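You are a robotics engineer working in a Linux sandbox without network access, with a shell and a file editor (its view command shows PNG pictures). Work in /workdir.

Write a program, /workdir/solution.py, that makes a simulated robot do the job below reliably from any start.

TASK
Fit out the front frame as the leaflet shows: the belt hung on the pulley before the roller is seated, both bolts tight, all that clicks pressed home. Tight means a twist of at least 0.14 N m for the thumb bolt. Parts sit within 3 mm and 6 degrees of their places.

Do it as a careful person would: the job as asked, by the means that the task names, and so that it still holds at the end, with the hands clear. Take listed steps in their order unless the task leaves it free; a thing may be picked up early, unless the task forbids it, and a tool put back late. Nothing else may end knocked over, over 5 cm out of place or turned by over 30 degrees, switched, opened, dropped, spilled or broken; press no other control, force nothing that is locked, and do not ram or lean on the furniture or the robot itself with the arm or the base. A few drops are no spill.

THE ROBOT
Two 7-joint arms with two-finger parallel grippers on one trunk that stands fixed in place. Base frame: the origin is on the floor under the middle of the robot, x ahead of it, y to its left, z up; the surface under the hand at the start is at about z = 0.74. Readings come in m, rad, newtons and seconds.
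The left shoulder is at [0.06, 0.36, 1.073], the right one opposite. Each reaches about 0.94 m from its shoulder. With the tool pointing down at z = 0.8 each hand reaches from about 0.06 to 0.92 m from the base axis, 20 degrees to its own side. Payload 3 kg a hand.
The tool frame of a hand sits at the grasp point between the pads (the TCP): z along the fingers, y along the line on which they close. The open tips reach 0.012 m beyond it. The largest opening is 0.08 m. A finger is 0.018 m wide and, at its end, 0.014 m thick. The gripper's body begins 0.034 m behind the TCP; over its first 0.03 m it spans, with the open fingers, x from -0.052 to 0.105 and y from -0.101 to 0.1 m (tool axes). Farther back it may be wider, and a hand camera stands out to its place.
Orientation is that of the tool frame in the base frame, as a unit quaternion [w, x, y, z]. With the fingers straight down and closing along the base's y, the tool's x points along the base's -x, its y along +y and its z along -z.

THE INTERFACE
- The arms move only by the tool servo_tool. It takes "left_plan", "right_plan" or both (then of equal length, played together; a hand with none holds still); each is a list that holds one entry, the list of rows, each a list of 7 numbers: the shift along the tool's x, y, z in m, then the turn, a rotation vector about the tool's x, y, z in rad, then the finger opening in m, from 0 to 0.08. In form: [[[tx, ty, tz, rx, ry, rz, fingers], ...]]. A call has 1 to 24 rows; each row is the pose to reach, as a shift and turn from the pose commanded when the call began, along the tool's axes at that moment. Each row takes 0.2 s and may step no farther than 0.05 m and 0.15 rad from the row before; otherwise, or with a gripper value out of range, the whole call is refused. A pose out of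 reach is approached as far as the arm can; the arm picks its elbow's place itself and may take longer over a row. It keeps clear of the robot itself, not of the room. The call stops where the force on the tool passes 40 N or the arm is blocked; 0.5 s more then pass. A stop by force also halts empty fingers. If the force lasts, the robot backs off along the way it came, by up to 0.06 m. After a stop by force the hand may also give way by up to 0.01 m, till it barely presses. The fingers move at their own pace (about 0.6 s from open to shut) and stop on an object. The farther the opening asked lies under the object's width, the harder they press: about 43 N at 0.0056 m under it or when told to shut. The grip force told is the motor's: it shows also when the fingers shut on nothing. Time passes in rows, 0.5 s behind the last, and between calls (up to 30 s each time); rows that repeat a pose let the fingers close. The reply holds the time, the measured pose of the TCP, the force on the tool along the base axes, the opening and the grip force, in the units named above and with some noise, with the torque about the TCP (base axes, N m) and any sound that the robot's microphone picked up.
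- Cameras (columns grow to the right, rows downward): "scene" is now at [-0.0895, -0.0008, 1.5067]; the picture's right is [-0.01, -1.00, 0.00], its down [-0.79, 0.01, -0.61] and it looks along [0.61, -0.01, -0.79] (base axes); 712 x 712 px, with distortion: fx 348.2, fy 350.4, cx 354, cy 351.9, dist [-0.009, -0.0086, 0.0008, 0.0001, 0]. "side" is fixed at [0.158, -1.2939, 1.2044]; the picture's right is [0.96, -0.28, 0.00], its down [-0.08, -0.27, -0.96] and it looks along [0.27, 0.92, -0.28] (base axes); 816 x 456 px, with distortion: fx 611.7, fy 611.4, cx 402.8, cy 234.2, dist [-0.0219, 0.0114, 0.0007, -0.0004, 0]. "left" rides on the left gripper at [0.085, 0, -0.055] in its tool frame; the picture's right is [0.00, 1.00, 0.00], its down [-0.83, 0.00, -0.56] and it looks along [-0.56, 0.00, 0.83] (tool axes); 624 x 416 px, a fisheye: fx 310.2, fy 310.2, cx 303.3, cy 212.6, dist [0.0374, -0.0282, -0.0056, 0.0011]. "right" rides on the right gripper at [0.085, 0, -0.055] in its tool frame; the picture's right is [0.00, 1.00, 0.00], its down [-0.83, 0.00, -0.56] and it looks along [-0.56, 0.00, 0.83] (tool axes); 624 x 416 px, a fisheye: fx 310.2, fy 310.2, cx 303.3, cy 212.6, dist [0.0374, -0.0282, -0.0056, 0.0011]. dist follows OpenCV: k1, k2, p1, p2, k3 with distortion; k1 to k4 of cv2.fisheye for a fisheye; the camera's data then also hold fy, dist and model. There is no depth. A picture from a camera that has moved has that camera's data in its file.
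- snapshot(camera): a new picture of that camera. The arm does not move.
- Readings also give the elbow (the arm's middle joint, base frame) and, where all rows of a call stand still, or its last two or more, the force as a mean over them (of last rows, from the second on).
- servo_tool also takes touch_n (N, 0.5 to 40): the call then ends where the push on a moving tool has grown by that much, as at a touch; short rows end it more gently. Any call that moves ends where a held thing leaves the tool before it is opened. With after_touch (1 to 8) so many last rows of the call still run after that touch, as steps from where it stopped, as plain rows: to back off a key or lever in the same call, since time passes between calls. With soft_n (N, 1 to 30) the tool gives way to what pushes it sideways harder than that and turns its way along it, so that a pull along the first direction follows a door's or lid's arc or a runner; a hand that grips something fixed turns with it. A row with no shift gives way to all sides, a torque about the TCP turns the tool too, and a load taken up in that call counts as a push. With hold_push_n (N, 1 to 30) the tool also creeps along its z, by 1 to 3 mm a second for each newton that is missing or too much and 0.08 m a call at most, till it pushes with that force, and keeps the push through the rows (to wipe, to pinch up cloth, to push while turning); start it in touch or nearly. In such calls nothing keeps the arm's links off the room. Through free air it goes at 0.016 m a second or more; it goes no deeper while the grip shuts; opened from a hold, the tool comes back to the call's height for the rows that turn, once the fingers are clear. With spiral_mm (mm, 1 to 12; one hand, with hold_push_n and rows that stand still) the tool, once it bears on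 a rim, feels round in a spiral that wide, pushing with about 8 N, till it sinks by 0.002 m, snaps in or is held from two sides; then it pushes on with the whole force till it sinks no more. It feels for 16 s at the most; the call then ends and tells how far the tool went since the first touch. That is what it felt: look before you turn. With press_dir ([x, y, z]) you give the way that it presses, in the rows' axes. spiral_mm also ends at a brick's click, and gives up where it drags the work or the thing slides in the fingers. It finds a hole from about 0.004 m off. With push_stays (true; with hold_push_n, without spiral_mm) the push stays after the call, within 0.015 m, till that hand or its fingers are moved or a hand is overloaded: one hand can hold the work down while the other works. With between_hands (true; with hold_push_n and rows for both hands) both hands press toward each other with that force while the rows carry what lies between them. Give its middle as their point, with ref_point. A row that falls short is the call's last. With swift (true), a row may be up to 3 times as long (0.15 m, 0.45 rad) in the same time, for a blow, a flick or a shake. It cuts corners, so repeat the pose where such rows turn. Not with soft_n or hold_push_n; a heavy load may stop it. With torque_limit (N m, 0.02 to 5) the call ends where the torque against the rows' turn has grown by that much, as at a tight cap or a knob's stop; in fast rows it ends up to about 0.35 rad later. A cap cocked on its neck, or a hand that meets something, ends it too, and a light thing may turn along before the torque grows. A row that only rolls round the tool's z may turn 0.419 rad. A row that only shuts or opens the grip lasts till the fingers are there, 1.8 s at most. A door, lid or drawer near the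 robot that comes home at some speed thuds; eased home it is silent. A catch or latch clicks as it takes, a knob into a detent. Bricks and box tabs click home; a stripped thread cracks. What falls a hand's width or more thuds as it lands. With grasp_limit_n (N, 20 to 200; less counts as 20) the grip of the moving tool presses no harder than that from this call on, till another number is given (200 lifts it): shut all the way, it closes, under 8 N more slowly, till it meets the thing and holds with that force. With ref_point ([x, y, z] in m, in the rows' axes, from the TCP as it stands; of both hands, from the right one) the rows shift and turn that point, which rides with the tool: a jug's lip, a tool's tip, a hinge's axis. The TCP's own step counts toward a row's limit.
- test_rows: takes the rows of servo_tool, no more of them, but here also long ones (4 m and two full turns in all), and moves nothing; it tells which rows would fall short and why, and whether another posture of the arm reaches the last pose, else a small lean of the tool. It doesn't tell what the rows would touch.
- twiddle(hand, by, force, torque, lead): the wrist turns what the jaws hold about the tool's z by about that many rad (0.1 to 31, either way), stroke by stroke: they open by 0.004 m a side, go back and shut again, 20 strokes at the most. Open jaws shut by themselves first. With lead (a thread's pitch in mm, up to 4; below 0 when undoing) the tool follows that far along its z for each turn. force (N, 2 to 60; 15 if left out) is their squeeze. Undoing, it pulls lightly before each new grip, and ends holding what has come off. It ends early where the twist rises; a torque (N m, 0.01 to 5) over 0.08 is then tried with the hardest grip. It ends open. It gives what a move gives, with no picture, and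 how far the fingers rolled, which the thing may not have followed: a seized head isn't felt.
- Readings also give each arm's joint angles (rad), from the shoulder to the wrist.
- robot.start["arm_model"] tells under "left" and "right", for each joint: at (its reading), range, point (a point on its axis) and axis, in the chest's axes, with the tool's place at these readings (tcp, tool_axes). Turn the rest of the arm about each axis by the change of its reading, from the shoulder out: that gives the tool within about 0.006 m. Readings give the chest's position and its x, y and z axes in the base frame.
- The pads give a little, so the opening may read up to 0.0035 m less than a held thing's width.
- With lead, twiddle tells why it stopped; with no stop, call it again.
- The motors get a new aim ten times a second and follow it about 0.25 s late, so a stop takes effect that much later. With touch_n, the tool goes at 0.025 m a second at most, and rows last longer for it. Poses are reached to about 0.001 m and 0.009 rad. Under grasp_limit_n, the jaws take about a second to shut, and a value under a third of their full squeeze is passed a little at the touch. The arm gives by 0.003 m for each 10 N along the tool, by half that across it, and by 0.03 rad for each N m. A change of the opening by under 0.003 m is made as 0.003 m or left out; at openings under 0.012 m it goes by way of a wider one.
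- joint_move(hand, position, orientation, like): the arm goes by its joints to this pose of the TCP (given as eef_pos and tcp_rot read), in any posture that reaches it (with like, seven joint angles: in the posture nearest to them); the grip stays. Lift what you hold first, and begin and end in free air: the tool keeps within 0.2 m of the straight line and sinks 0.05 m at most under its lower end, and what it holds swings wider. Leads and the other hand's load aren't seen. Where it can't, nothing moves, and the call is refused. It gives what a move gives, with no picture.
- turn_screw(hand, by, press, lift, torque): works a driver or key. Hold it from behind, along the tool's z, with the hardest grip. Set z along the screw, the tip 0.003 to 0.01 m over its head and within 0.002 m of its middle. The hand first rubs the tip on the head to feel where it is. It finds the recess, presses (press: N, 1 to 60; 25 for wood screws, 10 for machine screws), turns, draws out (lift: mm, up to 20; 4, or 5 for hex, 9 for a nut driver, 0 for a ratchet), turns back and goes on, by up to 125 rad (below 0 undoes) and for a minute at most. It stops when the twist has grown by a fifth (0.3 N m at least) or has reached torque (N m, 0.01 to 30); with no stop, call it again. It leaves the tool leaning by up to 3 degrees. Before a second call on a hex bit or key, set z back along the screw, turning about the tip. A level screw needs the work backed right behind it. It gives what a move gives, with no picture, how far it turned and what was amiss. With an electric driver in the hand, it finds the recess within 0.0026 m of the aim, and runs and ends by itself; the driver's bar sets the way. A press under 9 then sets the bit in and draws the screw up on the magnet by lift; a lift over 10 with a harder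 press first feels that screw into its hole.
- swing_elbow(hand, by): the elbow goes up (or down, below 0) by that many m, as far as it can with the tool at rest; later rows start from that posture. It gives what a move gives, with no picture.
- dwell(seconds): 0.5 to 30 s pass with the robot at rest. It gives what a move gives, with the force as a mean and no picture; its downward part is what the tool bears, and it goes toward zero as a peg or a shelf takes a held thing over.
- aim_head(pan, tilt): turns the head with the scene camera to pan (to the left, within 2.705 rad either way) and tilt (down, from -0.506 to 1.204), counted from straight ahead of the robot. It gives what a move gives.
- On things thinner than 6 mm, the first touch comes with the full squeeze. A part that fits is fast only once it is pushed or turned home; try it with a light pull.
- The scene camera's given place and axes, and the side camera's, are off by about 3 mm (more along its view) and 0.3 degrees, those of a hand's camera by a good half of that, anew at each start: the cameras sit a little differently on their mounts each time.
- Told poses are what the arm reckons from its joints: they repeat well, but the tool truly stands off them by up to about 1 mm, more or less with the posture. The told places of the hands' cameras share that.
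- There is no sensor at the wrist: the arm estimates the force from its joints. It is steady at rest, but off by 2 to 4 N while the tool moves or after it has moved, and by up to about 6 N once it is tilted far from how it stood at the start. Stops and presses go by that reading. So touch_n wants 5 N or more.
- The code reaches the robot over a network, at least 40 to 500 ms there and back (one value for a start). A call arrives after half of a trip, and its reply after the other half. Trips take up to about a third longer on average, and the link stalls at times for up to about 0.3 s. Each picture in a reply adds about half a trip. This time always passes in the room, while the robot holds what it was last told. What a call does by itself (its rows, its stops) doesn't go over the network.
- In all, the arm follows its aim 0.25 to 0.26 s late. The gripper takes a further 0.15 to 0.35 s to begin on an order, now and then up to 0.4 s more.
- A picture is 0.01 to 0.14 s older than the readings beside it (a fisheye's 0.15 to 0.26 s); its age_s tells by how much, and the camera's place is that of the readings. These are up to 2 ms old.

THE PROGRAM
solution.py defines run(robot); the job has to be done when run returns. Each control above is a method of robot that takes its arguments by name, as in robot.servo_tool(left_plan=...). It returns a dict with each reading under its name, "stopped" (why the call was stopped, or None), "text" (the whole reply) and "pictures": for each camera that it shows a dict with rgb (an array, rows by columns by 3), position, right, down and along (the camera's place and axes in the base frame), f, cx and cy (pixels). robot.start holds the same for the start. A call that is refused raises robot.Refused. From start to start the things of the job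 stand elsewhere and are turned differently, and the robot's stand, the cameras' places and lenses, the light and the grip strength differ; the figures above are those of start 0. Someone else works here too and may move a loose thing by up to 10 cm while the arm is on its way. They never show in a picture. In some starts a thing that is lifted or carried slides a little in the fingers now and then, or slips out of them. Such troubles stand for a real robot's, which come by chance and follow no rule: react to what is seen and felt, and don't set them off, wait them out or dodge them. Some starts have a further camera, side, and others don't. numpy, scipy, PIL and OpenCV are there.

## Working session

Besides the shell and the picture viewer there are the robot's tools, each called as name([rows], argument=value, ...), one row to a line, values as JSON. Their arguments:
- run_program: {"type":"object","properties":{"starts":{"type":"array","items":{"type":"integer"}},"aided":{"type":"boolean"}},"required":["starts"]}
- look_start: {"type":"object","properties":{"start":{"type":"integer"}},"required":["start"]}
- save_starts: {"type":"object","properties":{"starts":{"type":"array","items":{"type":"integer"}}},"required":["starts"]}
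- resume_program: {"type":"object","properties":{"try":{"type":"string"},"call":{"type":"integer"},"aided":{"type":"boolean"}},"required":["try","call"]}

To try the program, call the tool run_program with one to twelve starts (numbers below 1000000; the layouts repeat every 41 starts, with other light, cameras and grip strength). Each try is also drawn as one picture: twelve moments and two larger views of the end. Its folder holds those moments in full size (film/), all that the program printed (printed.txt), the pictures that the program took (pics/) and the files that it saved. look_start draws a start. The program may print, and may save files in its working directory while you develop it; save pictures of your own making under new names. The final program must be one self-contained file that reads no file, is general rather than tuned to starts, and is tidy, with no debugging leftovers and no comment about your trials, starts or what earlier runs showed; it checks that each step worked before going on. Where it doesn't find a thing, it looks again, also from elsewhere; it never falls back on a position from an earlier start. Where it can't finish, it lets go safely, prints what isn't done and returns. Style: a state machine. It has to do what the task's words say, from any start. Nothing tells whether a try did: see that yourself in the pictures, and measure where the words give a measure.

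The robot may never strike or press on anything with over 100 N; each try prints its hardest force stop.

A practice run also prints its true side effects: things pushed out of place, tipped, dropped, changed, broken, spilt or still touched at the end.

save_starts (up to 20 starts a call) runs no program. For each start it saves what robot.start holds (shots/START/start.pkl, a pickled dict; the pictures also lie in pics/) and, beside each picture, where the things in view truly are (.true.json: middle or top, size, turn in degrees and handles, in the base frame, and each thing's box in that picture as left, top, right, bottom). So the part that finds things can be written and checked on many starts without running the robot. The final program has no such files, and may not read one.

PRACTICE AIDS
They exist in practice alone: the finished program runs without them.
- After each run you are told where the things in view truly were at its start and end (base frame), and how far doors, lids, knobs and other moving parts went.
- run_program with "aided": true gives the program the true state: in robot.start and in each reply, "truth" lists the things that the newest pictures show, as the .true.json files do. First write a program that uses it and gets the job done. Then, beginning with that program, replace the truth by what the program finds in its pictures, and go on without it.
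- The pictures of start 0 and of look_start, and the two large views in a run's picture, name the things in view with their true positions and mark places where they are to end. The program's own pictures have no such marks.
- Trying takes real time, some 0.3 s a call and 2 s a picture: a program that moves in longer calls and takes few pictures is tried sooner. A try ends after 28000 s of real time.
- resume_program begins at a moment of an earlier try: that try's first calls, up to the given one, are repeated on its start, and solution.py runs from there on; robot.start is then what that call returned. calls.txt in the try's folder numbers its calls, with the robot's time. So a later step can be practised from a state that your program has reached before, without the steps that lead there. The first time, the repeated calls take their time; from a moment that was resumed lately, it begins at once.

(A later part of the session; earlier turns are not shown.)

```bash
cd /workdir/dev; cat src/30_vision.py src/35_find.py
```

```text
# ------------------------------------------------------------------ pictures

class View:
    """A picture with its lens, and the pose of its camera."""

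    def __init__(self, picture):
        self.rgb = np.asarray(picture["rgb"], np.float32)
        self.fisheye = picture.get("model") == "fisheye"
        self.focal = np.array([picture["f"], picture.get("fy", picture["f"])])
        self.middle = np.array([picture["cx"], picture["cy"]])
        self.dist = np.array(picture.get("dist", np.zeros(5)), float)
        axes = np.array([picture["right"], picture["down"], picture["along"]]).T
        self.pose = self.told = pose(picture["position"], Rotation.from_matrix(axes).as_rotvec())
        self.usable = np.pad(np.ones(np.subtract(self.rgb.shape[:2], 10), np.float32), 5)
        if self.fisheye:
            u, v = np.moveaxis((np.dstack(np.indices(self.usable.shape)[::-1]) - self.middle) / self.focal, 2, 0)
            self.usable[(np.hypot(u, v) > 1) | (v > 0.56 - 0.2 * u * u)] = 0     # the lens's rim and the hand's body
        self.shades = self.rgb / np.median(self.rgb, (0, 1))
        self.painted, self.frame_score = {}, 0

    @property
    def eye(self):
        return self.pose[:3, 3]

    def pixel_size(self, point):
        return np.linalg.norm(point - self.eye, axis=-1) / self.focal[0]

    def project(self, points):
        x, y, z = np.moveaxis(apply(inverse(self.pose), points), -1, 0)
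        k = self.dist
        if self.fisheye:
            r = np.sqrt(x * x + y * y) + 1e-12
            angle = np.minimum(np.arctan2(r, z), 1.4)
            a = angle * angle
            scale = angle / r * (1 + a * (k[0] + a * (k[1] + a * (k[2] + a * k[3]))))
            u, v = x * scale, y * scale
        else:
            z = np.maximum(z, 0.5 * np.sqrt(x * x + y * y) + 1e-12)
            x, y = x / z, y / z
            a = x * x + y * y
            scale = 1 + a * (k[0] + a * (k[1] + a * k[4]))
            u = x * scale + 2 * k[2] * x * y + k[3] * (a + 2 * x * x)
            v = y * scale + 2 * k[3] * x * y + k[2] * (a + 2 * y * y)
        return np.stack([u, v], -1) * self.focal + self.middle

    def across(self, points, tangents):
        """Where edge points fall in the picture, and the direction across the edge there."""
        pixels = self.project(points)
        return pixels, unit(self.project(points + 1e-4 * tangents) - pixels)[..., ::-1] * (1, -1)

    @staticmethod
    def sample(image, pixels):
        flat = pixels.reshape(-1, 2).astype(np.float32)
        rows = np.pad(flat, ((0, 256 - len(flat) % 256), (0, 0))).reshape(-1, 256, 2)
        values = cv2.remap(image, rows, None, cv2.INTER_LINEAR).reshape((-1,) + image.shape[2:])
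        return values[:len(flat)].reshape(pixels.shape[:-1] + image.shape[2:])

    def shows(self, points, bodies):
        seen = self.sample(self.usable, self.project(points)) > 0.5
        seen[seen] = ~hidden(self.eye, points[seen], bodies)
        return seen

    def blind(self, solids, place):
        """Leave out what these solids cover."""
        for solid in solids:
            hull = cv2.convexHull(self.project(apply(place, solid.skin(10 * MM))).astype(np.int32))
            cv2.fillConvexPoly(self.usable, hull, 0)
            cv2.polylines(self.usable, [hull], True, 0, 9)

    def balance(self, table_points):
        """Express colours in shares of the table's, whose brightness changes slowly across the picture."""
        smooth = cv2.GaussianBlur(self.rgb, (0, 0), 0.8)
        pixels = self.project(table_points).astype(int)
        colours = smooth[pixels[:, 1], pixels[:, 0]] if len(pixels) > 20 else smooth[self.usable > 0]
        shades = smooth / np.median(colours, 0)
        found = shades[pixels[:, 1], pixels[:, 0]]
        plain = (np.ptp(found, axis=1) < 0.12) & (np.abs(found.mean(1) - 1) < 0.4)
        sums = np.zeros((smooth.shape[0] // 4 + 1, smooth.shape[1] // 4 + 1, 2), np.float32)
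        np.add.at(sums, tuple(pixels[plain].T[::-1] // 4), np.c_[found[plain].mean(1), np.ones(plain.sum())])
        sums = cv2.GaussianBlur(sums, (0, 0), 7) + 1e-3
        self.shades = shades / cv2.resize(sums[..., 0] / sums[..., 1], smooth.shape[1::-1])[..., None]

    def paint(self, paint):
        """How much each pixel looks like this paint, from 0 to 1."""
        if paint is RIBBED and paint not in self.painted:
            grey = np.log(self.shades.mean(2) + 0.1)
            ripple = np.minimum(np.abs(grey - cv2.GaussianBlur(grey, (0, 0), 2.5)) / 0.06, 1)
            self.painted[paint] = cv2.morphologyEx(cv2.GaussianBlur(ripple, (0, 0), 2), cv2.MORPH_OPEN, np.ones((19, 19)))
        elif paint not in self.painted:
            colour = np.array(paint.colour, np.float32)
            light = np.clip(self.shades @ colour / (colour @ colour), paint.darkest, paint.brightest)
            miss = ((self.shades - light[..., None] * colour) ** 2) @ np.ones(3, np.float32)
            self.painted[paint] = np.exp(-0.5 * miss / (0.07 + 0.25 * colour.std() * light) ** 2)
        return self.painted[paint]

    @cached_property
    def grain(self):
        """At each pixel the doubled direction across the edge there, the longer the clearer the edge is."""
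        smooth = cv2.GaussianBlur(np.sqrt(self.rgb + 20), (0, 0), 1.0)
        du, dv = cv2.Sobel(smooth, -1, 1, 0), cv2.Sobel(smooth, -1, 0, 1)
        uu, vv, uv = [a @ np.ones(3, np.float32) for a in (du * du, dv * dv, du * dv)]
        noise = 12 * np.percentile((uu + vv)[self.usable > 0], 25) + 0.3
        return (np.dstack([uu - vv, 2 * uv]) / (uu + vv + noise)[..., None]).astype(np.float32)

    def edge_offsets(self, pixels, normals, reach):
        """How far across each expected edge the picture shows one, and how clearly."""
        steps = ticks(reach + 1.5, 0.5)
        spots = (pixels[:, None, None] + steps[:, None, None] * normals[:, None, None]
                 + ticks(2, 1)[:, None] * (normals[:, ::-1] * (1, -1))[:, None, None])
        profile = self.sample(self.rgb, spots).mean(2)
        slope = np.linalg.norm(profile[:, 4:] - profile[:, :-4], axis=2)
        before, here, after, steps = slope[:, :-2], slope[:, 1:-1], slope[:, 2:], steps[3:-3]
        peaks = np.sqrt(np.maximum(here - 4, 0)) * (here >= before) * (here > after)
        best = np.arange(len(pixels)), (peaks * np.exp(-0.5 * (steps / (0.6 * reach)) ** 2)).argmax(1)
        bend = np.minimum(before[best] - 2 * here[best] + after[best], -1e-6)
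        offsets = steps[best[1]] + np.clip(0.25 * (before[best] - after[best]) / bend, -0.5, 0.5)
        return offsets, (peaks[best] > 2) * np.minimum(here[best] / 25, 1)


class Sight:
    """What a view should show of a body: its lines, its painted inside and a rim around it, in its own axes."""

    def __init__(self, view, body, others, paint=None):
        self.view, self.paint, shape = view, paint, body.shape
        pixel = view.pixel_size(body.centre)
        eye = apply(body.back, view.eye)
        spacing = 2 ** round(np.log2(max(2.5 * pixel, shape.radius / 60) / MM)) * MM
        points, tangents = shape.outline(eye, spacing)
        plain = np.abs((unit(points - eye) * tangents).sum(1)) < 0.93
        seen = plain & view.shows(apply(body.pose, points), others)
        self.points, self.tangents = points[seen], tangents[seen]
        self.share = seen.sum() / max(plain.sum(), 1)
        self.weight = self.share ** 2 / pixel * MM if seen.sum() > 5 else 0
        self.inside = self.around = np.zeros((0, 3))
        if paint and self.weight:
            self.spread(body, others, eye, pixel)

    def spread(self, body, others, eye, pixel):
        painted = body.shape.painted
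        steps = np.linspace(-1, 1, 44) * (painted.radius + 4 * pixel + 2 * MM)
        plane = apply(pose(painted.centre, swing(Z, unit(eye - painted.centre))), grid(steps, steps, 0))
        rays = unit(plane - eye)
        depth = painted.hit(eye, rays, -0.5 * MM)
        inside = (eye + rays * np.minimum(depth, 9)[:, None])[depth < 9]
        if self.paint.on_top:
            inside = inside[apply(body.pose, inside)[:, 2] > body.top - 2.5 * MM]
        for mark in (s for s in body.shape.solids if s.flat):
            inside = inside[mark.distance(inside) > 1.5 * MM]
        near, far = (np.isfinite(body.shape.hit(eye, rays, k * (pixel + 0.5 * MM))) for k in (1, 2.5))
        kept = [p[self.view.shows(apply(body.pose, p), others)] for p in (inside, plane[far & ~near])]
        self.inside, self.around = (p[::len(p) // 70 + 1] for p in kept)

    def scores(self, poses):
        """How well the picture agrees with the body at each of some poses that are turned much alike:
        up to 1 for its lines and up to 1 more for its paint."""
        view, every = self.view, len(self.points) // 400 + 1
        points, middle = self.points[::every], poses[len(poses) // 2]
        u, v = view.across(apply(middle, points), self.tangents[::every] @ middle[:3, :3].T)[1].T
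        grain = view.sample(view.grain, view.project(apply_each(poses, points)))
        total = (grain[..., 0] @ (u * u - v * v) + grain[..., 1] @ (2 * u * v)) / len(points)
        for spots, worth in (self.inside, 1), (self.around, -0.5):
            if len(spots):
                total += worth * view.sample(view.paint(self.paint), view.project(apply_each(poses, spots))).mean(1)
        return total if len(self.inside) else 2.5 * total


def sights_of(body, views, others, paint=None):
    """The best few sights of a body."""
    def promise(view):
        return view.shows(points, []).mean() / view.pixel_size(body.centre)

    sights, points = [], apply(body.pose, body.shape.skin[::len(body.shape.skin) // 60 + 1])
    for view in sorted(views, key=promise, reverse=True):
        if sum(s.share for s in sights) < 2.5 and promise(view):
            sights.append(Sight(view, body, others, paint))
    return [s for s in sights if s.weight]


def agreement(sights, poses):
    if not sights:
        return np.zeros(len(poses))
    return np.average([s.scores(poses) for s in sights], 0, [s.weight for s in sights])


def best_shift(sights, place, shifts):
    """The shift of a body that the pictures agree with most: that pose and its score."""
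    poses = np.tile(place, (len(shifts), 1, 1))
    poses[:, :3, 3] += shifts
    scores = agreement(sights, poses)
    return poses[scores.argmax()], scores.max()


def spread_of(shift_mm, turn_deg):
    """The covariance of a pose from the standard deviations of its shifts and turns."""
    return np.diag(np.r_[np.broadcast_to(shift_mm, 3) * MM, np.broadcast_to(turn_deg, 3) * DEG] ** 2)


def fit(sights, place, expected, spread, axes, reaches=(4, 3, 2.5, 2, 2)):
    """Pull the lines of a body, beginning at a place, onto the edges in the pictures. How far it may be from
    its expected pose is given as a covariance in some axes. Returns its pose and the covariance that is left."""
    stiffness, own = np.linalg.inv(spread), inverse(axes) @ expected
    first = inverse(axes) @ place @ inverse(own)
    step = np.r_[first[:3, 3], rotvec(first)]
    for reach in reaches:
        normal, pull = stiffness.copy(), -stiffness @ step
        for sight in sights:
            view, points = sight.view, apply(place, sight.points)
            pixels, normals = view.across(points, sight.tangents @ place[:3, :3].T)
            offsets, weights = view.edge_offsets(pixels, normals, reach)
            weights = weights / (1 + (4 * offsets / reach) ** 2) / (1 + len(points) / 200)
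            slopes = np.stack([((view.project(points + 1e-5 * axis) - pixels) * normals).sum(1) / 1e-5
                               for axis in axes[:3, :3].T], 1)
            slopes = np.c_[slopes, np.cross(apply(inverse(axes), points), slopes)]
            normal += slopes.T @ (slopes * weights[:, None])
            pull += slopes.T @ (weights * offsets)
        step += np.linalg.solve(normal, pull)
        place = axes @ pose(step[:3], step[3:]) @ own
    return place, np.linalg.inv(normal)


class Camera:
    """Learns from the frame's edges in each picture where the bench stands and how the camera sits."""

    PLAY = spread_of(0.4, 0.08)     # what is left unexplained from one posture to the next
    BENCH_SPREAD = spread_of((7, 7, 1), (0.08, 0.08, 0.8))

    def __init__(self, bench, mount_spread):
        self.bench, self.mount = bench, np.eye(4)
        self.spread = np.block([[self.BENCH_SPREAD, np.zeros((6, 6))], [np.zeros((6, 6)), mount_spread]])

    def register(self, view, others):
        """Give the view its pose in the bench axes. Returns the pose of the robot's base in them."""
        view.pose = inverse(self.bench) @ view.told @ self.mount
        lever = adjoint(view.pose)
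        effect = np.hstack([np.eye(6), -lever])
        before = effect @ self.spread @ effect.T + lever @ self.PLAY @ lever.T
        sights = sights_of(Body(FRAME, ORIGIN), [view], others)
        doubt = np.sqrt(before[0, 0] + before[1, 1])
        steps, results = ticks(2.5 * doubt, 0.25 * MM + doubt / 7), []
        for height in ticks(1.2 * np.sqrt(before[2, 2]), 2.5 * MM):
            place = pose(height * Z)
            for _ in range(2):
                place, _ = best_shift(sights, place, grid(steps, steps, 0))
                place, after = fit(sights, place, ORIGIN, before, ORIGIN, (6, 4, 3, 2.5, 2, 2))
            results.append((agreement(sights, [place])[0], place, after))
        view.frame_score, place, after = max(results, key=lambda result: result[0])
        gain = self.spread @ effect.T @ np.linalg.inv(before)
        change = gain @ np.r_[place[:3, 3], rotvec(place)]
        self.spread -= gain @ (before - after) @ gain.T
        self.bench, self.mount = self.bench @ pose(change[:3], change[3:6]), self.mount @ pose(change[6:9], change[9:])
        view.pose = inverse(place) @ view.pose
        view.dbg = (doubt, place, view.frame_score, sum(len(s.points) for s in sights))  #DBG
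        return view.pose @ inverse(view.told @ self.mount)


# ------------------------------------------------------------------ finding things

SIGHT_RANGE = 0.4       # from how far a hand's camera still tells the parts apart
CELL = 6 * MM
NO_MATCH, WEAK_MATCH, FAIR_MATCH, CLEAR_MATCH = 0.5, 0.8, 1.1, 1.3


def floor_height(points):
    """The height of what a loose part would lie on: the frame's tray or the table."""
    return (np.abs(points - TRAY.centre)[..., :2] < TRAY.half[:2]).all(-1) * (TRAY.centre + TRAY.half)[2]


def floor_grid(cell):
    """Points on the floor of the work area, in rows along x and columns along y."""
    xs, ys = np.arange(-0.27 + cell / 2, 0.36, cell), np.arange(-0.468 + cell / 2, 0.468, cell)
    points = grid(xs, ys, 0).reshape(len(xs), len(ys), 3)
    return points + floor_height(points)[..., None] * Z


FLOOR = floor_grid(CELL)


def find_frame(view):
    """The pose of the bench axes in the base axes, roughly: a dark U with a light table in and around it."""
    dark = np.concatenate([grid(ticks(30, 15) + 35, ticks(180, 30), 35), grid(100, ticks(210, 30), 70),
                           grid(ticks(100, 20), (-210, 210), 65)]) * MM
    light = np.concatenate([grid((-70, -40, -10), ticks(170, 34), 0), grid(ticks(120, 30) + 40, (-275, 275), 0),
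                            grid(150, ticks(200, 40), 60)]) * MM
    navy = cv2.GaussianBlur(view.paint(NAVY), (0, 0), 2)
    poses = [pose((x, y, TABLE_HEIGHT), yaw * Z)
             for x, y, yaw in grid(0.62 + ticks(0.27, 0.015), ticks(0.3, 0.015), ticks(20, 5) * DEG)]
    contrast = [view.sample(navy, view.project(apply_each(poses, points))).mean(1) for points in (dark, light)]
    return nudge(FRAME, poses[np.argmax(contrast[0] - contrast[1])], [view], [], 36 * MM, 7 * DEG)


def find_leaflet(view):
    """The pose of the leaflet, roughly: a sheet that leans back, with print inside a blank margin."""
    ink = np.minimum(cv2.morphologyEx(view.rgb.mean(2), cv2.MORPH_BLACKHAT, np.ones((7, 7))) / 30, 1)
    ink = cv2.GaussianBlur(ink, (0, 0), 2.5)
    inside = grid(0, ticks(190, 38), 170 + ticks(100, 25)) * MM
    outside = np.concatenate([grid(0, (-235, 235), 170 + ticks(100, 20)), grid(0, ticks(200, 25), 325)]) * MM
    poses = [pose((x, y, 0), yaw * Z) @ LEAFLET_LEAN
             for x, y, yaw in grid(0.2 + ticks(0.1, 0.0125), ticks(0.25, 0.0125), ticks(25, 5) * DEG)]
    contrast = [view.sample(ink, view.project(apply_each(poses, points))).mean(1) for points in (inside, outside)]
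    return poses[np.argmax(contrast[0] - contrast[1])]


def nudge(shape, place, views, others, reach, turn):
    """The pose near this one, by a level shift and a turn about the vertical, that suits the views best."""
    sights, steps = sights_of(Body(shape, place), views, others), ticks(reach, 3 * MM)
    return max((best_shift(sights, turned(place, yaw * Z, place[:3, 3]), grid(steps, steps, 0))
                for yaw in ticks(turn, 1 * DEG)), key=itemgetter(1))[0]


def likely_places(kind, lying, views, others):
    """Points of the floor where the views show a patch of a kind's paint in about its size, the likeliest first."""
    painted = Body(kind.shape.painted, lying)
    floor, lift, sums = floor_grid(CELL / 2), painted.top * (1 if kind.paint.on_top else 0.5) * Z, 0
    for view in views:
        seen = view.shows(FLOOR + lift, others) / (view.pixel_size(FLOOR) / MM) ** 2
        seen = cv2.resize(seen, floor.shape[1::-1])
        sums += np.dstack([seen * view.sample(view.paint(kind.paint), view.project(floor + lift)), seen])
    steps = ticks(painted.shape.radius + 15 * MM, CELL / 2)
    cells = grid(steps, steps, 0)
    ring = np.round(np.linalg.norm(cells, axis=1) / (1.5 * MM)).astype(int)

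    def mean_over(area):
        kernel = (np.bincount(ring, area) / np.maximum(np.bincount(ring), 1))[ring] / area.sum()
        total = cv2.filter2D(sums, -1, kernel.reshape(len(steps), -1), borderType=cv2.BORDER_CONSTANT)
        return total[..., 0] / (total[..., 1] + 0.05)

    inner, near, far = (np.isfinite(painted.hit(9 * Z, unit(cells - 9 * Z), grow * MM)) for grow in (0.5, 5, 14))
    response = mean_over(inner) - mean_over(far & ~near)
    peaks = (response == cv2.dilate(response, np.ones((7, 7)))) & (response > 0.12)
    places = floor[peaks][np.argsort(-response[peaks])]
    likely_places.dbg = np.sort(response[peaks])[::-1]  #DBG
    return [p for p in places[:12] if gaps((p + painted.centre)[None], others, 5 * MM)[0] > 3 * MM]


@dataclass
class Match:
    """A pose for a part, how well the views agree with it, and how much of the part the best one shows."""
    pose: np.ndarray
    score: float
    share: float

    @property
    def absent(self):
        return self.share > 0.3 and self.score < NO_MATCH + 0.1


def judged(sights, place):
    return Match(place, agreement(sights, [place])[0], max((s.share for s in sights), default=0))


def settle(kind, guess, views, others, reach, yaws=(0,)):
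    """Match a resting part near a guess: shifted by up to reach, and turned by about one of the yaws."""
    def sights_at(T):
        return sights_of(Body(kind.shape, T), views, others, kind.paint)

    def spun(T, angles):
        return [turned(T, yaw * Z, apply(T, kind.shape.centre)) for yaw in ((0,) if kind.spins(T) else angles)]

    steps = ticks(reach, 1.5 * MM)
    place, _ = max((best_shift(sights_at(T), T, grid(steps, steps, 0)) for T in spun(guess, yaws)), key=itemgetter(1))
    sights, steps = sights_at(place), ticks(min(reach, kind.shape.radius / 8), 1 * MM)
    fine = ticks(min(9 * DEG, 10 * MM / kind.shape.radius), 1.7 * MM / kind.shape.radius)
    place, _ = max((best_shift(sights, T, grid(steps, steps, 0)) for T in spun(place, fine)), key=itemgetter(1))
    sights, spread = sights_at(place), spread_of((2, 2, 0.2), (0.1, 0.1, 0.01 if kind.spins(place) else 4))
    return judged(sights, fit(sights, place, place, spread, pose(apply(place, kind.shape.centre)))[0])


def locate(kind, guess, views, others, reach):
    """Match a part close to a guess. The roller, which its cradle and its seat keep in line, is told by its end."""
    if kind is not ROLLER:
        return settle(kind, guess, views, others, reach)
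    match = settle(ROLLER_END, guess, views, [*others, Body(ROLLER.shape.painted, guess)], 2 * reach)
    shift = apply(match.pose - guess, ROLLER_END.shape.centre)
    return Match(shifted(guess, shift * Y), match.score, match.share)


def candidates(kind, views, others):
    """Matches of a kind of part wherever it may be, the likelier places first."""
    if kind.paint and not kind.stands:
        for place in likely_places(kind, ORIGIN, views, others)[:5]:
            match = settle(kind, pose(place), views, others, 5 * MM + kind.shape.radius / 6, np.arange(0, 180, 15) * DEG)
            if TABLE.distance(match.pose[None, :3, 3] * (1, 1, 0) - 20 * MM * Z)[0] < -6 * MM:
                yield match


def locate_held(kind, expected, tool, view, others):
    """Match a part between the fingers. That it has slid or tipped there is believed only on clear evidence."""
    def sights_at(T):
        return sights_of(Body(kind.shape, T), [view], others, None if kind.paint in (CREAM, RIBBED) else kind.paint)

    def refined(start):
        place = start
        for _ in range(2):
            place, _ = fit(sights_at(place), place, start, spread_of((0.7, 0.5, 0.25), (0.3, 0.7, 0.5)), pads)
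        return judged(sights_at(place), place)

    def slid(angle):
        start = turned(expected, angle * tool[:3, 1], pads[:3, 3])
        return refined(best_shift(sights_at(start), start, shifts @ tool[:3, :3].T)[0])

    pads, shifts = tool @ pose(3 * MM * Z), grid(ticks(6, 1), ticks(0.7, 0.7), ticks(6, 1)) * MM
    shifts = shifts[np.linalg.norm(shifts, axis=1) < 6.2 * MM]
    matches = [refined(expected), slid(0), max(map(slid, ticks(25, 5) * DEG), key=attrgetter("score"))]
    note("held", *[x for m in matches for x in (m.score, np.array(p6(inverse(pads) @ m.pose @ inverse(expected) @ pads))[[0, 2, 4]].tolist())])  #DBG
    locate_held.dbg = matches  #DBG
    return matches[np.argmax([match.score - doubt for match, doubt in zip(matches, (0, 0.3, 0.5))])]
```

```bash
cd /workdir/dev; cat src/40_hand.py src/45_bench.py
```

```text
# ------------------------------------------------------------------ arms

DOWN = pose(turn=np.pi * Y)
FULL_OPENING = 80 * MM
FAST, CARRY, SLOW, CREEP = 45 * MM, 30 * MM, 10 * MM, 2 * MM    # the longest row of a move
TOUCH, FIRM_PUSH, HARD_PUSH = 8, 27, 35    # N


class Hindered(Exception):
    """Something did not go as it was meant to."""


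def tool_pose(place, yaw=0.0, lean=0.0):
    """The tool pointing down, then leaning so that the fingers point ahead, then turned by yaw."""
    return pose(place, yaw * Z) @ pose(turn=-lean * Y) @ DOWN


class Hand:
    """One arm with its gripper and its camera. Poses are in the bench axes unless they are called told."""

    def __init__(self, robot, side, readings, bench):
        self.robot, self.side, self.readings = robot, side, readings
        self.name = "left" if side == LEFT else "right"
        self.told_shoulder = np.add(readings["chest position"], readings["arm_model"][self.name]["point"][0])
        self.told_aim, self.arrivals, self.opening = self.told, 1, FULL_OPENING
        self.failed_at, self.way_out, self.clicked, self.easy_joints = [], [], False, self.joints
        self.field = View(readings["pictures"][self.name])
        self.field.blind(gripper(80)[0].solids, self.told)
        self.lens = inverse(self.told) @ self.field.told
        self.expect(bench)

    def expect(self, bench):
        """Start from a rough pose of the bench, which the hand's own pictures then refine."""
        self.base, self.camera = inverse(bench), Camera(bench, spread_of((1.5, 1.5, 3), 0.2))

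    @property
    def told(self):
        w, x, y, z = self.readings[self.name + "_tcp_rot"]
        return pose(self.readings[self.name + "_eef_pos"], Rotation.from_quat([x, y, z, w]).as_rotvec())

    @property
    def pose(self):
        return self.base @ self.told

    @property
    def aim(self):
        """The pose last commanded, from which the next rows count."""
        return self.base @ self.told_aim

    @property
    def shoulder(self):
        return apply(self.base, self.told_shoulder)

    @property
    def width(self):
        return self.readings[self.name + "_width"]

    @property
    def joints(self):
        return list(self.readings[self.name + "_joint angles"])

    @property
    def rest(self):
        """Where the hand waits, high up on its own side."""
        return tool_pose(self.shoulder + (0.44, 0.28 * self.side, 0.02))

    def posture(self, T):
        """A pose as the arm sees it: bearing, distance and height from the shoulder, then the tool's swing
        off plumb and its yaw, both counted from that bearing."""
        x, y, z = T[:3, 3] - self.shoulder
        bearing = np.arctan2(y, x)
        facing = pose(turn=-bearing * Z) @ T
        tilt = swing(-Z, facing[:3, 2])
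        level = pose(turn=-tilt) @ facing @ DOWN
        middle = -45 * DEG * self.side
        yaw = (np.arctan2(level[1, 0], level[0, 0]) - middle + np.pi) % (2 * np.pi) - np.pi + middle
        return np.r_[bearing, np.hypot(x, y), z, tilt, yaw]

    def between(self, A, B, shares):
        """Poses on the way from A to B, curving round the shoulder and turning as the wrist allows."""
        start, end = self.posture(A), self.posture(B)
        return [pose(self.shoulder, p[0] * Z) @ pose((p[1], 0, p[2]), p[3:6]) @ pose(turn=p[6] * Z) @ DOWN
                for p in start + np.outer(shares, end - start)]

    def limbs(self, T):
        """Where the wrist's joints and the forearm will about be with the tool at a pose."""
        flange = apply(T, -0.207 * Z)
        ahead = unit((flange - self.shoulder) * (1, 1, 0))
        hinge = unit(np.cross(T[:3, 2], ahead))
        wrist, forearm = flange + 0.088 * np.cross(T[:3, 2], hinge), 0.04 * Z - 0.09 * ahead
        return np.array([flange, wrist, wrist + 0.085 * hinge, wrist - 0.085 * hinge, wrist + forearm,
                         wrist + 2 * forearm, apply(T, -0.26 * Z)])

    def strain(self, T):
        """How near a pose takes the arm to the ends of its stretch and of its wrist's turn: 1 at an end."""
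        flange, wrist = self.limbs(T)[:2] - self.shoulder
        bearing, *_, yaw = self.posture(T)
        turn = yaw + bearing - np.arctan2(flange[1], flange[0]) + 45 * DEG * self.side
        return max(abs(np.linalg.norm(wrist) - 0.465) / 0.24, abs(turn) / (150 * DEG))

    def plan(self, poses, openings=None):
        """Rows for these poses. Their rotation vectors run on without a jump past half a turn."""
        rows, last = [], np.zeros(3)
        for step, opening in zip(inverse(self.aim) @ np.array(poses), openings or itertools.repeat(self.opening)):
            turn = rotvec(step)
            last = min(turn, turn - 2 * np.pi * unit(turn), key=lambda way: np.linalg.norm(way - last))
            rows.append(np.r_[step[:3, 3], last, opening].tolist())
        return {self.name + "_plan": [rows]}

    def reaches(self, targets):
        """Whether the arm can pass through all these poses in turn."""
        legs, poses = list(itertools.pairwise([self.aim, *targets])), []
        lengths = np.array([np.linalg.norm(self.posture(A) - self.posture(B)) for A, B in legs])
        for (A, B), count in zip(legs, 1 + lengths // max(0.3, lengths.sum() / (24 - len(legs)))):
            poses += self.between(A, B, np.arange(1, count + 1) / count)
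        try:
            return "short" not in self.robot.test_rows(**self.plan(poses))["text"]
        except self.robot.Refused:
            return False

    def call(self, control, **arguments):
        reply = getattr(self.robot, control)(**arguments)
        self.readings.update(reply)
        self.clicked |= any(line.startswith("heard") and ("snap" in line or "click" in line) for line in reply["text"].splitlines())
        return reply

    def glide(self, A, B, pace):
        """Row poses from A to B that set off and arrive gently."""
        marks = self.between(A, B, np.linspace(0, 1, 9))
        rows = 8 * max(max(distance_between(a, b) / pace, angle_between(a, b) / 0.135) for a, b in zip(marks, marks[1:]))
        steps = np.convolve(np.ones(1 + int(rows)), np.ones(3 if pace > SLOW and rows > 1 else 2))
        return self.between(A, B, np.cumsum(steps) / steps.sum())

    def forget_aim(self):
        """After the arm has moved by itself, only its reading tells what is commanded."""
        self.told_aim, self.arrivals = self.told, 0

    def follow(self, poses, **options):
        """Play row poses until they end or the robot stops them. Returns why it stopped, if it did."""
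        for first in range(0, len(poses), 22):
            rows = poses[first:first + 22]
            reply = self.call("servo_tool", **self.plan(rows + 2 * rows[-1:]), **options)
            start, self.told_aim = self.told_aim, inverse(self.base) @ rows[-1]
            if "on the row's line" in reply["text"]:
                way, gone = (T[:3, 3] - start[:3, 3] for T in (self.told_aim, self.told))
                self.told_aim = blend(start, self.told_aim, gone @ way / max(way @ way, 1e-9))
            elif "measured one" in reply["text"]:
                self.forget_aim()
            elif "out of reach" in reply["text"]:
                self.forget_aim()
                return "the arm fell short"
            if reply["stopped"]:
                return reply["stopped"]
        return None

    def through(self, targets, pace):
        return [T for A, B in zip((self.aim, *targets), targets) for T in self.glide(A, B, pace)]

    def move(self, *targets, pace=FAST):
        """Go through free air. Each arrival also refines what is known of the commanded pose."""
        stopped = self.follow(self.through(targets, pace))
        if stopped or distance_between(self.aim, self.pose) > 8 * MM or angle_between(self.aim, self.pose) > 3 * DEG:
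            self.forget_aim()
            raise Hindered(stopped or "the arm did not arrive")
        self.arrivals += 1
        self.told_aim = blend(self.told_aim, self.told, max(1 / self.arrivals, 0.2))

    def enter(self, way, pace):
        """Feel along a way from its last pose to its first. Returns whether something was met."""
        self.way_out = way
        return self.feel(*way[::-1], pace=pace)

    def back_out(self):
        """Leave a tight place, from wherever on the way in the hand has got to."""
        way, self.way_out = self.way_out, []
        if way:
            left = distance_between(self.aim, way[-1]) - 1 * MM
            self.move(*[T for T in way[:-1] if distance_between(T, way[-1]) < left], way[-1], pace=SLOW)

    def relax(self):
        """At rest, go back to the arm's easy posture, from which all poses may be tried afresh."""
        self.failed_at = []
        self.call("joint_move", hand=self.name, position=list(self.readings[self.name + "_eef_pos"]),
                  orientation=list(self.readings[self.name + "_tcp_rot"]), like=self.easy_joints)
        self.forget_aim()

    def feel(self, *targets, newtons=TOUCH, pace=CREEP):
        """Go through the targets until the push has grown by so much. Returns whether it has."""
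        stopped = self.follow(self.through(targets, pace), touch_n=newtons)
        if stopped and "the force on the tool" not in stopped:
            raise Hindered(stopped)
        return bool(stopped)

    def feel_round(self):
        """Bear down lightly and circle until what is held sinks in. Returns whether it has."""
        reply = self.call("servo_tool", **self.plan([self.aim] * 8), hold_push_n=12, spiral_mm=4, press_dir=(-self.aim[2, :3]).tolist())
        self.forget_aim()
        return bool(reply["stopped"])

    def push_down(self, newtons):
        self.feel(shifted(self.aim, -19 * MM * Z), newtons=newtons, pace=1 * MM)

    def stroke(self, middle, sweep, torque):
        """Roll back with open fingers, shut them, roll forward through a middle pose and open them again.
        Returns whether the torque stopped it."""
        start, end = (middle @ pose(turn=angle * Z) for angle in (-sweep / 2, sweep / 2))
        if distance_between(self.aim, end) + angle_between(self.aim, end) > 1e-4:
            self.set_fingers(self.opening)
            self.follow(self.through([end], SLOW))
        rolls = [self.aim @ pose(turn=-angle * Z) for angle in np.linspace(0, sweep, 5)]
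        rows = self.plan([*rolls[1:], *rolls[::-1], rolls[0], rolls[0]], 4 * [self.opening] + 6 * [0] + [self.opening])
        stopped = self.call("servo_tool", **rows, torque_limit=torque)["stopped"]
        if stopped:
            self.forget_aim()
        return bool(stopped) and angle_between(self.pose, start) > 2 * DEG

    def set_fingers(self, opening):
        """Open or close, and wait for it. Soft things give at first, which ends the wait early."""
        self.opening = np.clip(opening, 0, FULL_OPENING)
        if self.follow([self.aim] * 4):
            self.follow([self.aim] * 4)

    def grips(self, width):
        """Whether the fingers bear on something that is at least about this wide."""
        return self.width > max(width - 5.5 * MM, 0.6 * MM) and self.readings[self.name + "_finger_force"] > 1.5

    def look(self, others):
        """A picture whose place is taken from the frame's edges in it."""
        view = View(self.call("snapshot", camera=self.name)["pictures"][self.name])
        view.blind(gripper(round(self.width / MM))[0].solids, view.told @ inverse(self.lens @ self.camera.mount))
        self.base = self.camera.register(view, others)
        return view


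# ------------------------------------------------------------------ what is known of the bench

@dataclass(eq=False)
class Piece:
    """One part. It has no pose while it is in a hand or not found."""
    kind: Kind
    pose: np.ndarray = None
    fitted: bool = False
    last: np.ndarray = None     # where it was last known
    fell: bool = False
    sought: bool = False


class Bench:
    """The things on the table, and ways for a hand among them."""

    def __init__(self):
        self.fixtures = [Body(shape, ORIGIN) for shape in (FRAME, STANDS, NEXT_JOB, TABLE)]
        self.pieces = [Piece(kind) for kind, _ in STEPS]

    @property
    def found(self):
        return self.fixtures[-1].shape is LEAFLET_STAND

    def bodies(self, *but):
        return self.fixtures + [Body(p.kind.shape, p.pose) for p in self.pieces if p.pose is not None and p not in but]

    def look(self, hand, held=()):
        bodies = [*self.bodies(), *held]
        view = hand.look(bodies[1:])
        table = FLOOR[::2, ::2].reshape(-1, 3) * (1, 1, 0) + 2 * MM * Z
        view.balance(table[view.shows(table, bodies)])
        return view

    @property
    def missing(self):
        return [piece for piece in self.pieces if piece.pose is None and not piece.fitted]

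    def first(self, kind):
        return next(piece for piece in self.pieces if piece.kind is kind)

    def lose(self, piece):
        piece.last, piece.pose, piece.fell, piece.sought = piece.pose, None, False, False
        if piece.kind is ROLLER and self.first(BELT).fitted:
            self.first(BELT).pose = None

    def lay(self, piece, place):
        piece.pose = place
        if piece.kind is ROLLER and self.first(BELT).fitted:
            self.first(BELT).pose = hanging_belt(place)

    def discover(self, views, least):
        """Give the missing pieces that should be upright the best matches that the views hold for them."""
        def standing():
            return [piece for piece in self.missing if not piece.fell and (piece.last is None or tilt_of(piece.last) < 20 * DEG)]

        for piece in standing():
            for stand in (stand for stand in piece.kind.stands if fits(piece.kind, stand, self.bodies())):
                match = locate(piece.kind, stand, views, self.bodies(), 3 * MM)
                note("  stand", piece.kind.name, p6(match.pose), match.score, match.share)  #DBG
                if piece.pose is None and match.score > least - 0.35 and match.share > 0.25:
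                    piece.pose = match.pose
        while standing():
            wanted, matches = Counter(piece.kind for piece in standing()), []
            for kind, count in wanted.items():
                for match in candidates(kind, views, self.bodies()):
                    matches.append((match, kind))
                    count -= match.score > CLEAR_MATCH
                    if not count:
                        break
            for match, kind in sorted(matches, key=lambda found: -found[0].score):
                piece = next((piece for piece in standing() if piece.kind is kind), None)
                note("  match", kind.name, p6(match.pose), match.score, match.share, piece is not None) if match.score > 0.6 else 0  #DBG
                if piece and match.score > least and match.share > 0.25 and fits(kind, match.pose, self.bodies()):
                    piece.pose = match.pose
            if len(standing()) == wanted.total():
                break

    def review(self, view, but=None):
        """Forget the places of loose pieces that are no longer there."""
        for piece in (p for p in self.pieces if p.pose is not None and not p.fitted and p is not but):
            if np.linalg.norm(piece.pose[:3, 3] - view.eye) < SIGHT_RANGE:
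                sights = sights_of(Body(piece.kind.shape, piece.pose), [view], self.bodies(piece), piece.kind.paint)
                steps = ticks(3 * MM, 1 * MM)
                match = judged(sights, best_shift(sights, piece.pose, grid(steps, steps, 0))[0])
                note("  review", piece.kind.name, p6(piece.pose), match.score, match.share) if match.share > 0.6 and match.score < 0.9 else 0  #DBG
                if match.share > 0.6 and match.score < NO_MATCH:
                    self.lose(piece)


class Hunt:
    """One search for the missing pieces: the views so far, and how much each spot is still worth a look."""

    MOST_LOOKS = 14

    def __init__(self, bench):
        self.bench, self.views, self.followed = bench, [], []
        self.spots = FLOOR[1::3, 1::3].reshape(-1, 3) + 12 * MM * Z
        self.worth = np.full(len(self.spots), 0.01)
        for piece in bench.missing:
            piece.sought = True
            self.worth += self.odds(piece, self.spots)
        self.worth /= self.worth.sum()

    @staticmethod
    def odds(piece, spots):
        if piece.last is None:
            return np.where(spots[..., 0] < 0.24, 1, 0.2) * (spots[..., 2] < 20 * MM)
        return np.exp(-(np.linalg.norm((spots - piece.last[:3, 3])[..., :2], axis=-1) / 0.12) ** 2)

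    @property
    def over(self):
        return not self.bench.missing or len(self.views) == self.MOST_LOOKS

    def take(self, view):
        self.views.append(view)
        self.bench.review(view)
        near = np.linalg.norm(self.spots - view.eye, axis=1) < SIGHT_RANGE
        self.worth[near & view.shows(self.spots, self.bench.bodies())] *= 0.15
        note("  search", len(self.views), self.worth.sum(), [p.kind.name for p in self.bench.missing][:5])  #DBG
        if self.worth.sum() < 0.2:
            self.bench.discover(self.views, FAIR_MATCH)

    def next_lead(self):
        """A missing piece and the place most worth a close look for it, if there is one."""
        leads = []
        for piece in self.bench.missing:
            if self.worth.sum() < 0.3 and (piece.last is not None or len(self.views) > self.MOST_LOOKS / 2):
                leads += [(strength * (0.5 + 0.5 * self.odds(piece, point)), piece, point)
                          for strength, point in likely_points(piece.kind, self.views, self.bench.bodies())
                          if all(kind is not piece.kind or np.linalg.norm(point - old) > 20 * MM for kind, old in self.followed)]
        note("  leads", [(round(s, 2), (p / MM).round().tolist()) for s, _, p in sorted(leads, key=itemgetter(0))[::-1][:3]])  #DBG
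        if leads:
            _, piece, point = max(leads, key=itemgetter(0))
            self.followed.append((piece.kind, point))
            return piece, point
        return None


def fits(kind, place, bodies):
    """Whether a part could be at this pose without reaching into something else."""
    core = 0.7 * kind.shape.painted.skin + 0.3 * kind.shape.painted.centre
    return gaps(apply(place, core), bodies, 1 * MM).min() > -1 * MM


def room(poses, opening, bodies, load=()):
    """The least gap that the hand and what it holds keep from the bodies at these poses. That of the hand's
    body counts a third."""
    fingers, rest = gripper(round(opening / MM))
    near = gaps(apply_each(poses, np.vstack([fingers.skin, *load])), bodies, 12 * MM)
    return min(near.min(), gaps(apply_each(poses, rest.skin), bodies, 36 * MM).min() / 3)


def arm_fits(hand, tool, bodies):
    return gaps(hand.limbs(tool), bodies, 60 * MM).min() > 56 * MM


def route(hand, start, end, bodies, load=()):
    """Poses that lead from start to end, like a string drawn taut over what lies between them."""
    def least_lift(T):
        for lift in np.arange(0, 0.36, 0.02):
            if room([shifted(T, lift * Z)], hand.opening, bodies, load) > 10 * MM and arm_fits(hand, shifted(T, lift * Z), bodies):
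                return lift
        raise Hindered("no free way for the hand")

    count = 2 + int(distance_between(start, end) / (20 * MM) + angle_between(start, end) / (12 * DEG))
    marks = hand.between(start, end, np.linspace(0, 1, count))
    lifts, bends = maximum_filter1d([least_lift(T) for T in marks], 3), [0]
    while bends[-1] < count - 1:
        k = bends[-1]
        bends.append(max(range(k + 1, count), key=lambda j: (lifts[j] - lifts[k] - 2 * MM) / (j - k)))
    return [*[shifted(marks[k], lifts[k] * Z) for k in bends if lifts[k]], end]


def lookouts(hands, spots, worth, bodies):
    """Hands and tool poses to look from, first those that would show the most worth of the spots."""
    options = []
    for eye in grid(np.arange(-0.33, 0.3, 0.1), ticks(0.45, 0.1125), 0.25):
        open_to = np.linalg.norm(spots - eye, axis=1) < SIGHT_RANGE
        open_to[open_to] = ~hidden(eye, spots[open_to], bodies)
        for hand, yaw, lean in itertools.product(hands, np.arange(0, 360, 45) * DEG, (0, -25 * DEG)):
            tool = tool_pose(eye, yaw, lean) @ pose(-hand.lens[:3, 3])
            if open_to.any() and eye[1] * hand.side > -0.15 and hand.strain(tool) < 0.92:
                hand.field.pose = tool @ hand.lens
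                gain = worth[open_to] @ hand.field.shows(spots[open_to], [])
                effort = np.linalg.norm(hand.posture(tool) - hand.posture(hand.aim))
                options.append((gain / (1 + 0.1 * effort), hand, tool))
    return [option[1:] for option in sorted(options, key=itemgetter(0), reverse=True)]


def close_ups(hands, point, size, views, bodies):
    """Hands and tool poses for a close look at a point, first those that add the most to the views so far."""
    around, options = point + grid((-8, 8), (-8, 8), (0, 8)) * MM, []
    for hand, yaw, lean, away in itertools.product(hands, np.arange(0, 360, 20) * DEG, (-12 * DEG, 10 * DEG), (0.13, 0.19)):
        away += min(size, 0.1)
        tool = tool_pose(point, yaw, lean) @ pose(-apply(hand.lens, away * Z))
        if hand.strain(tool) < 0.95:
            eye = apply(tool, hand.lens[:3, 3])
            novelty = min([np.linalg.norm(unit(eye - point) - unit(view.eye - point)) for view in views], default=1 - lean)
            effort = distance_between(tool, hand.aim) + 0.1 * angle_between(tool, hand.aim)
            options.append(((1.1 - hidden(eye, around, bodies).mean()) * novelty / away / (2 + effort), hand, tool))
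    return [option[1:] for option in sorted(options, key=itemgetter(0), reverse=True)]
```

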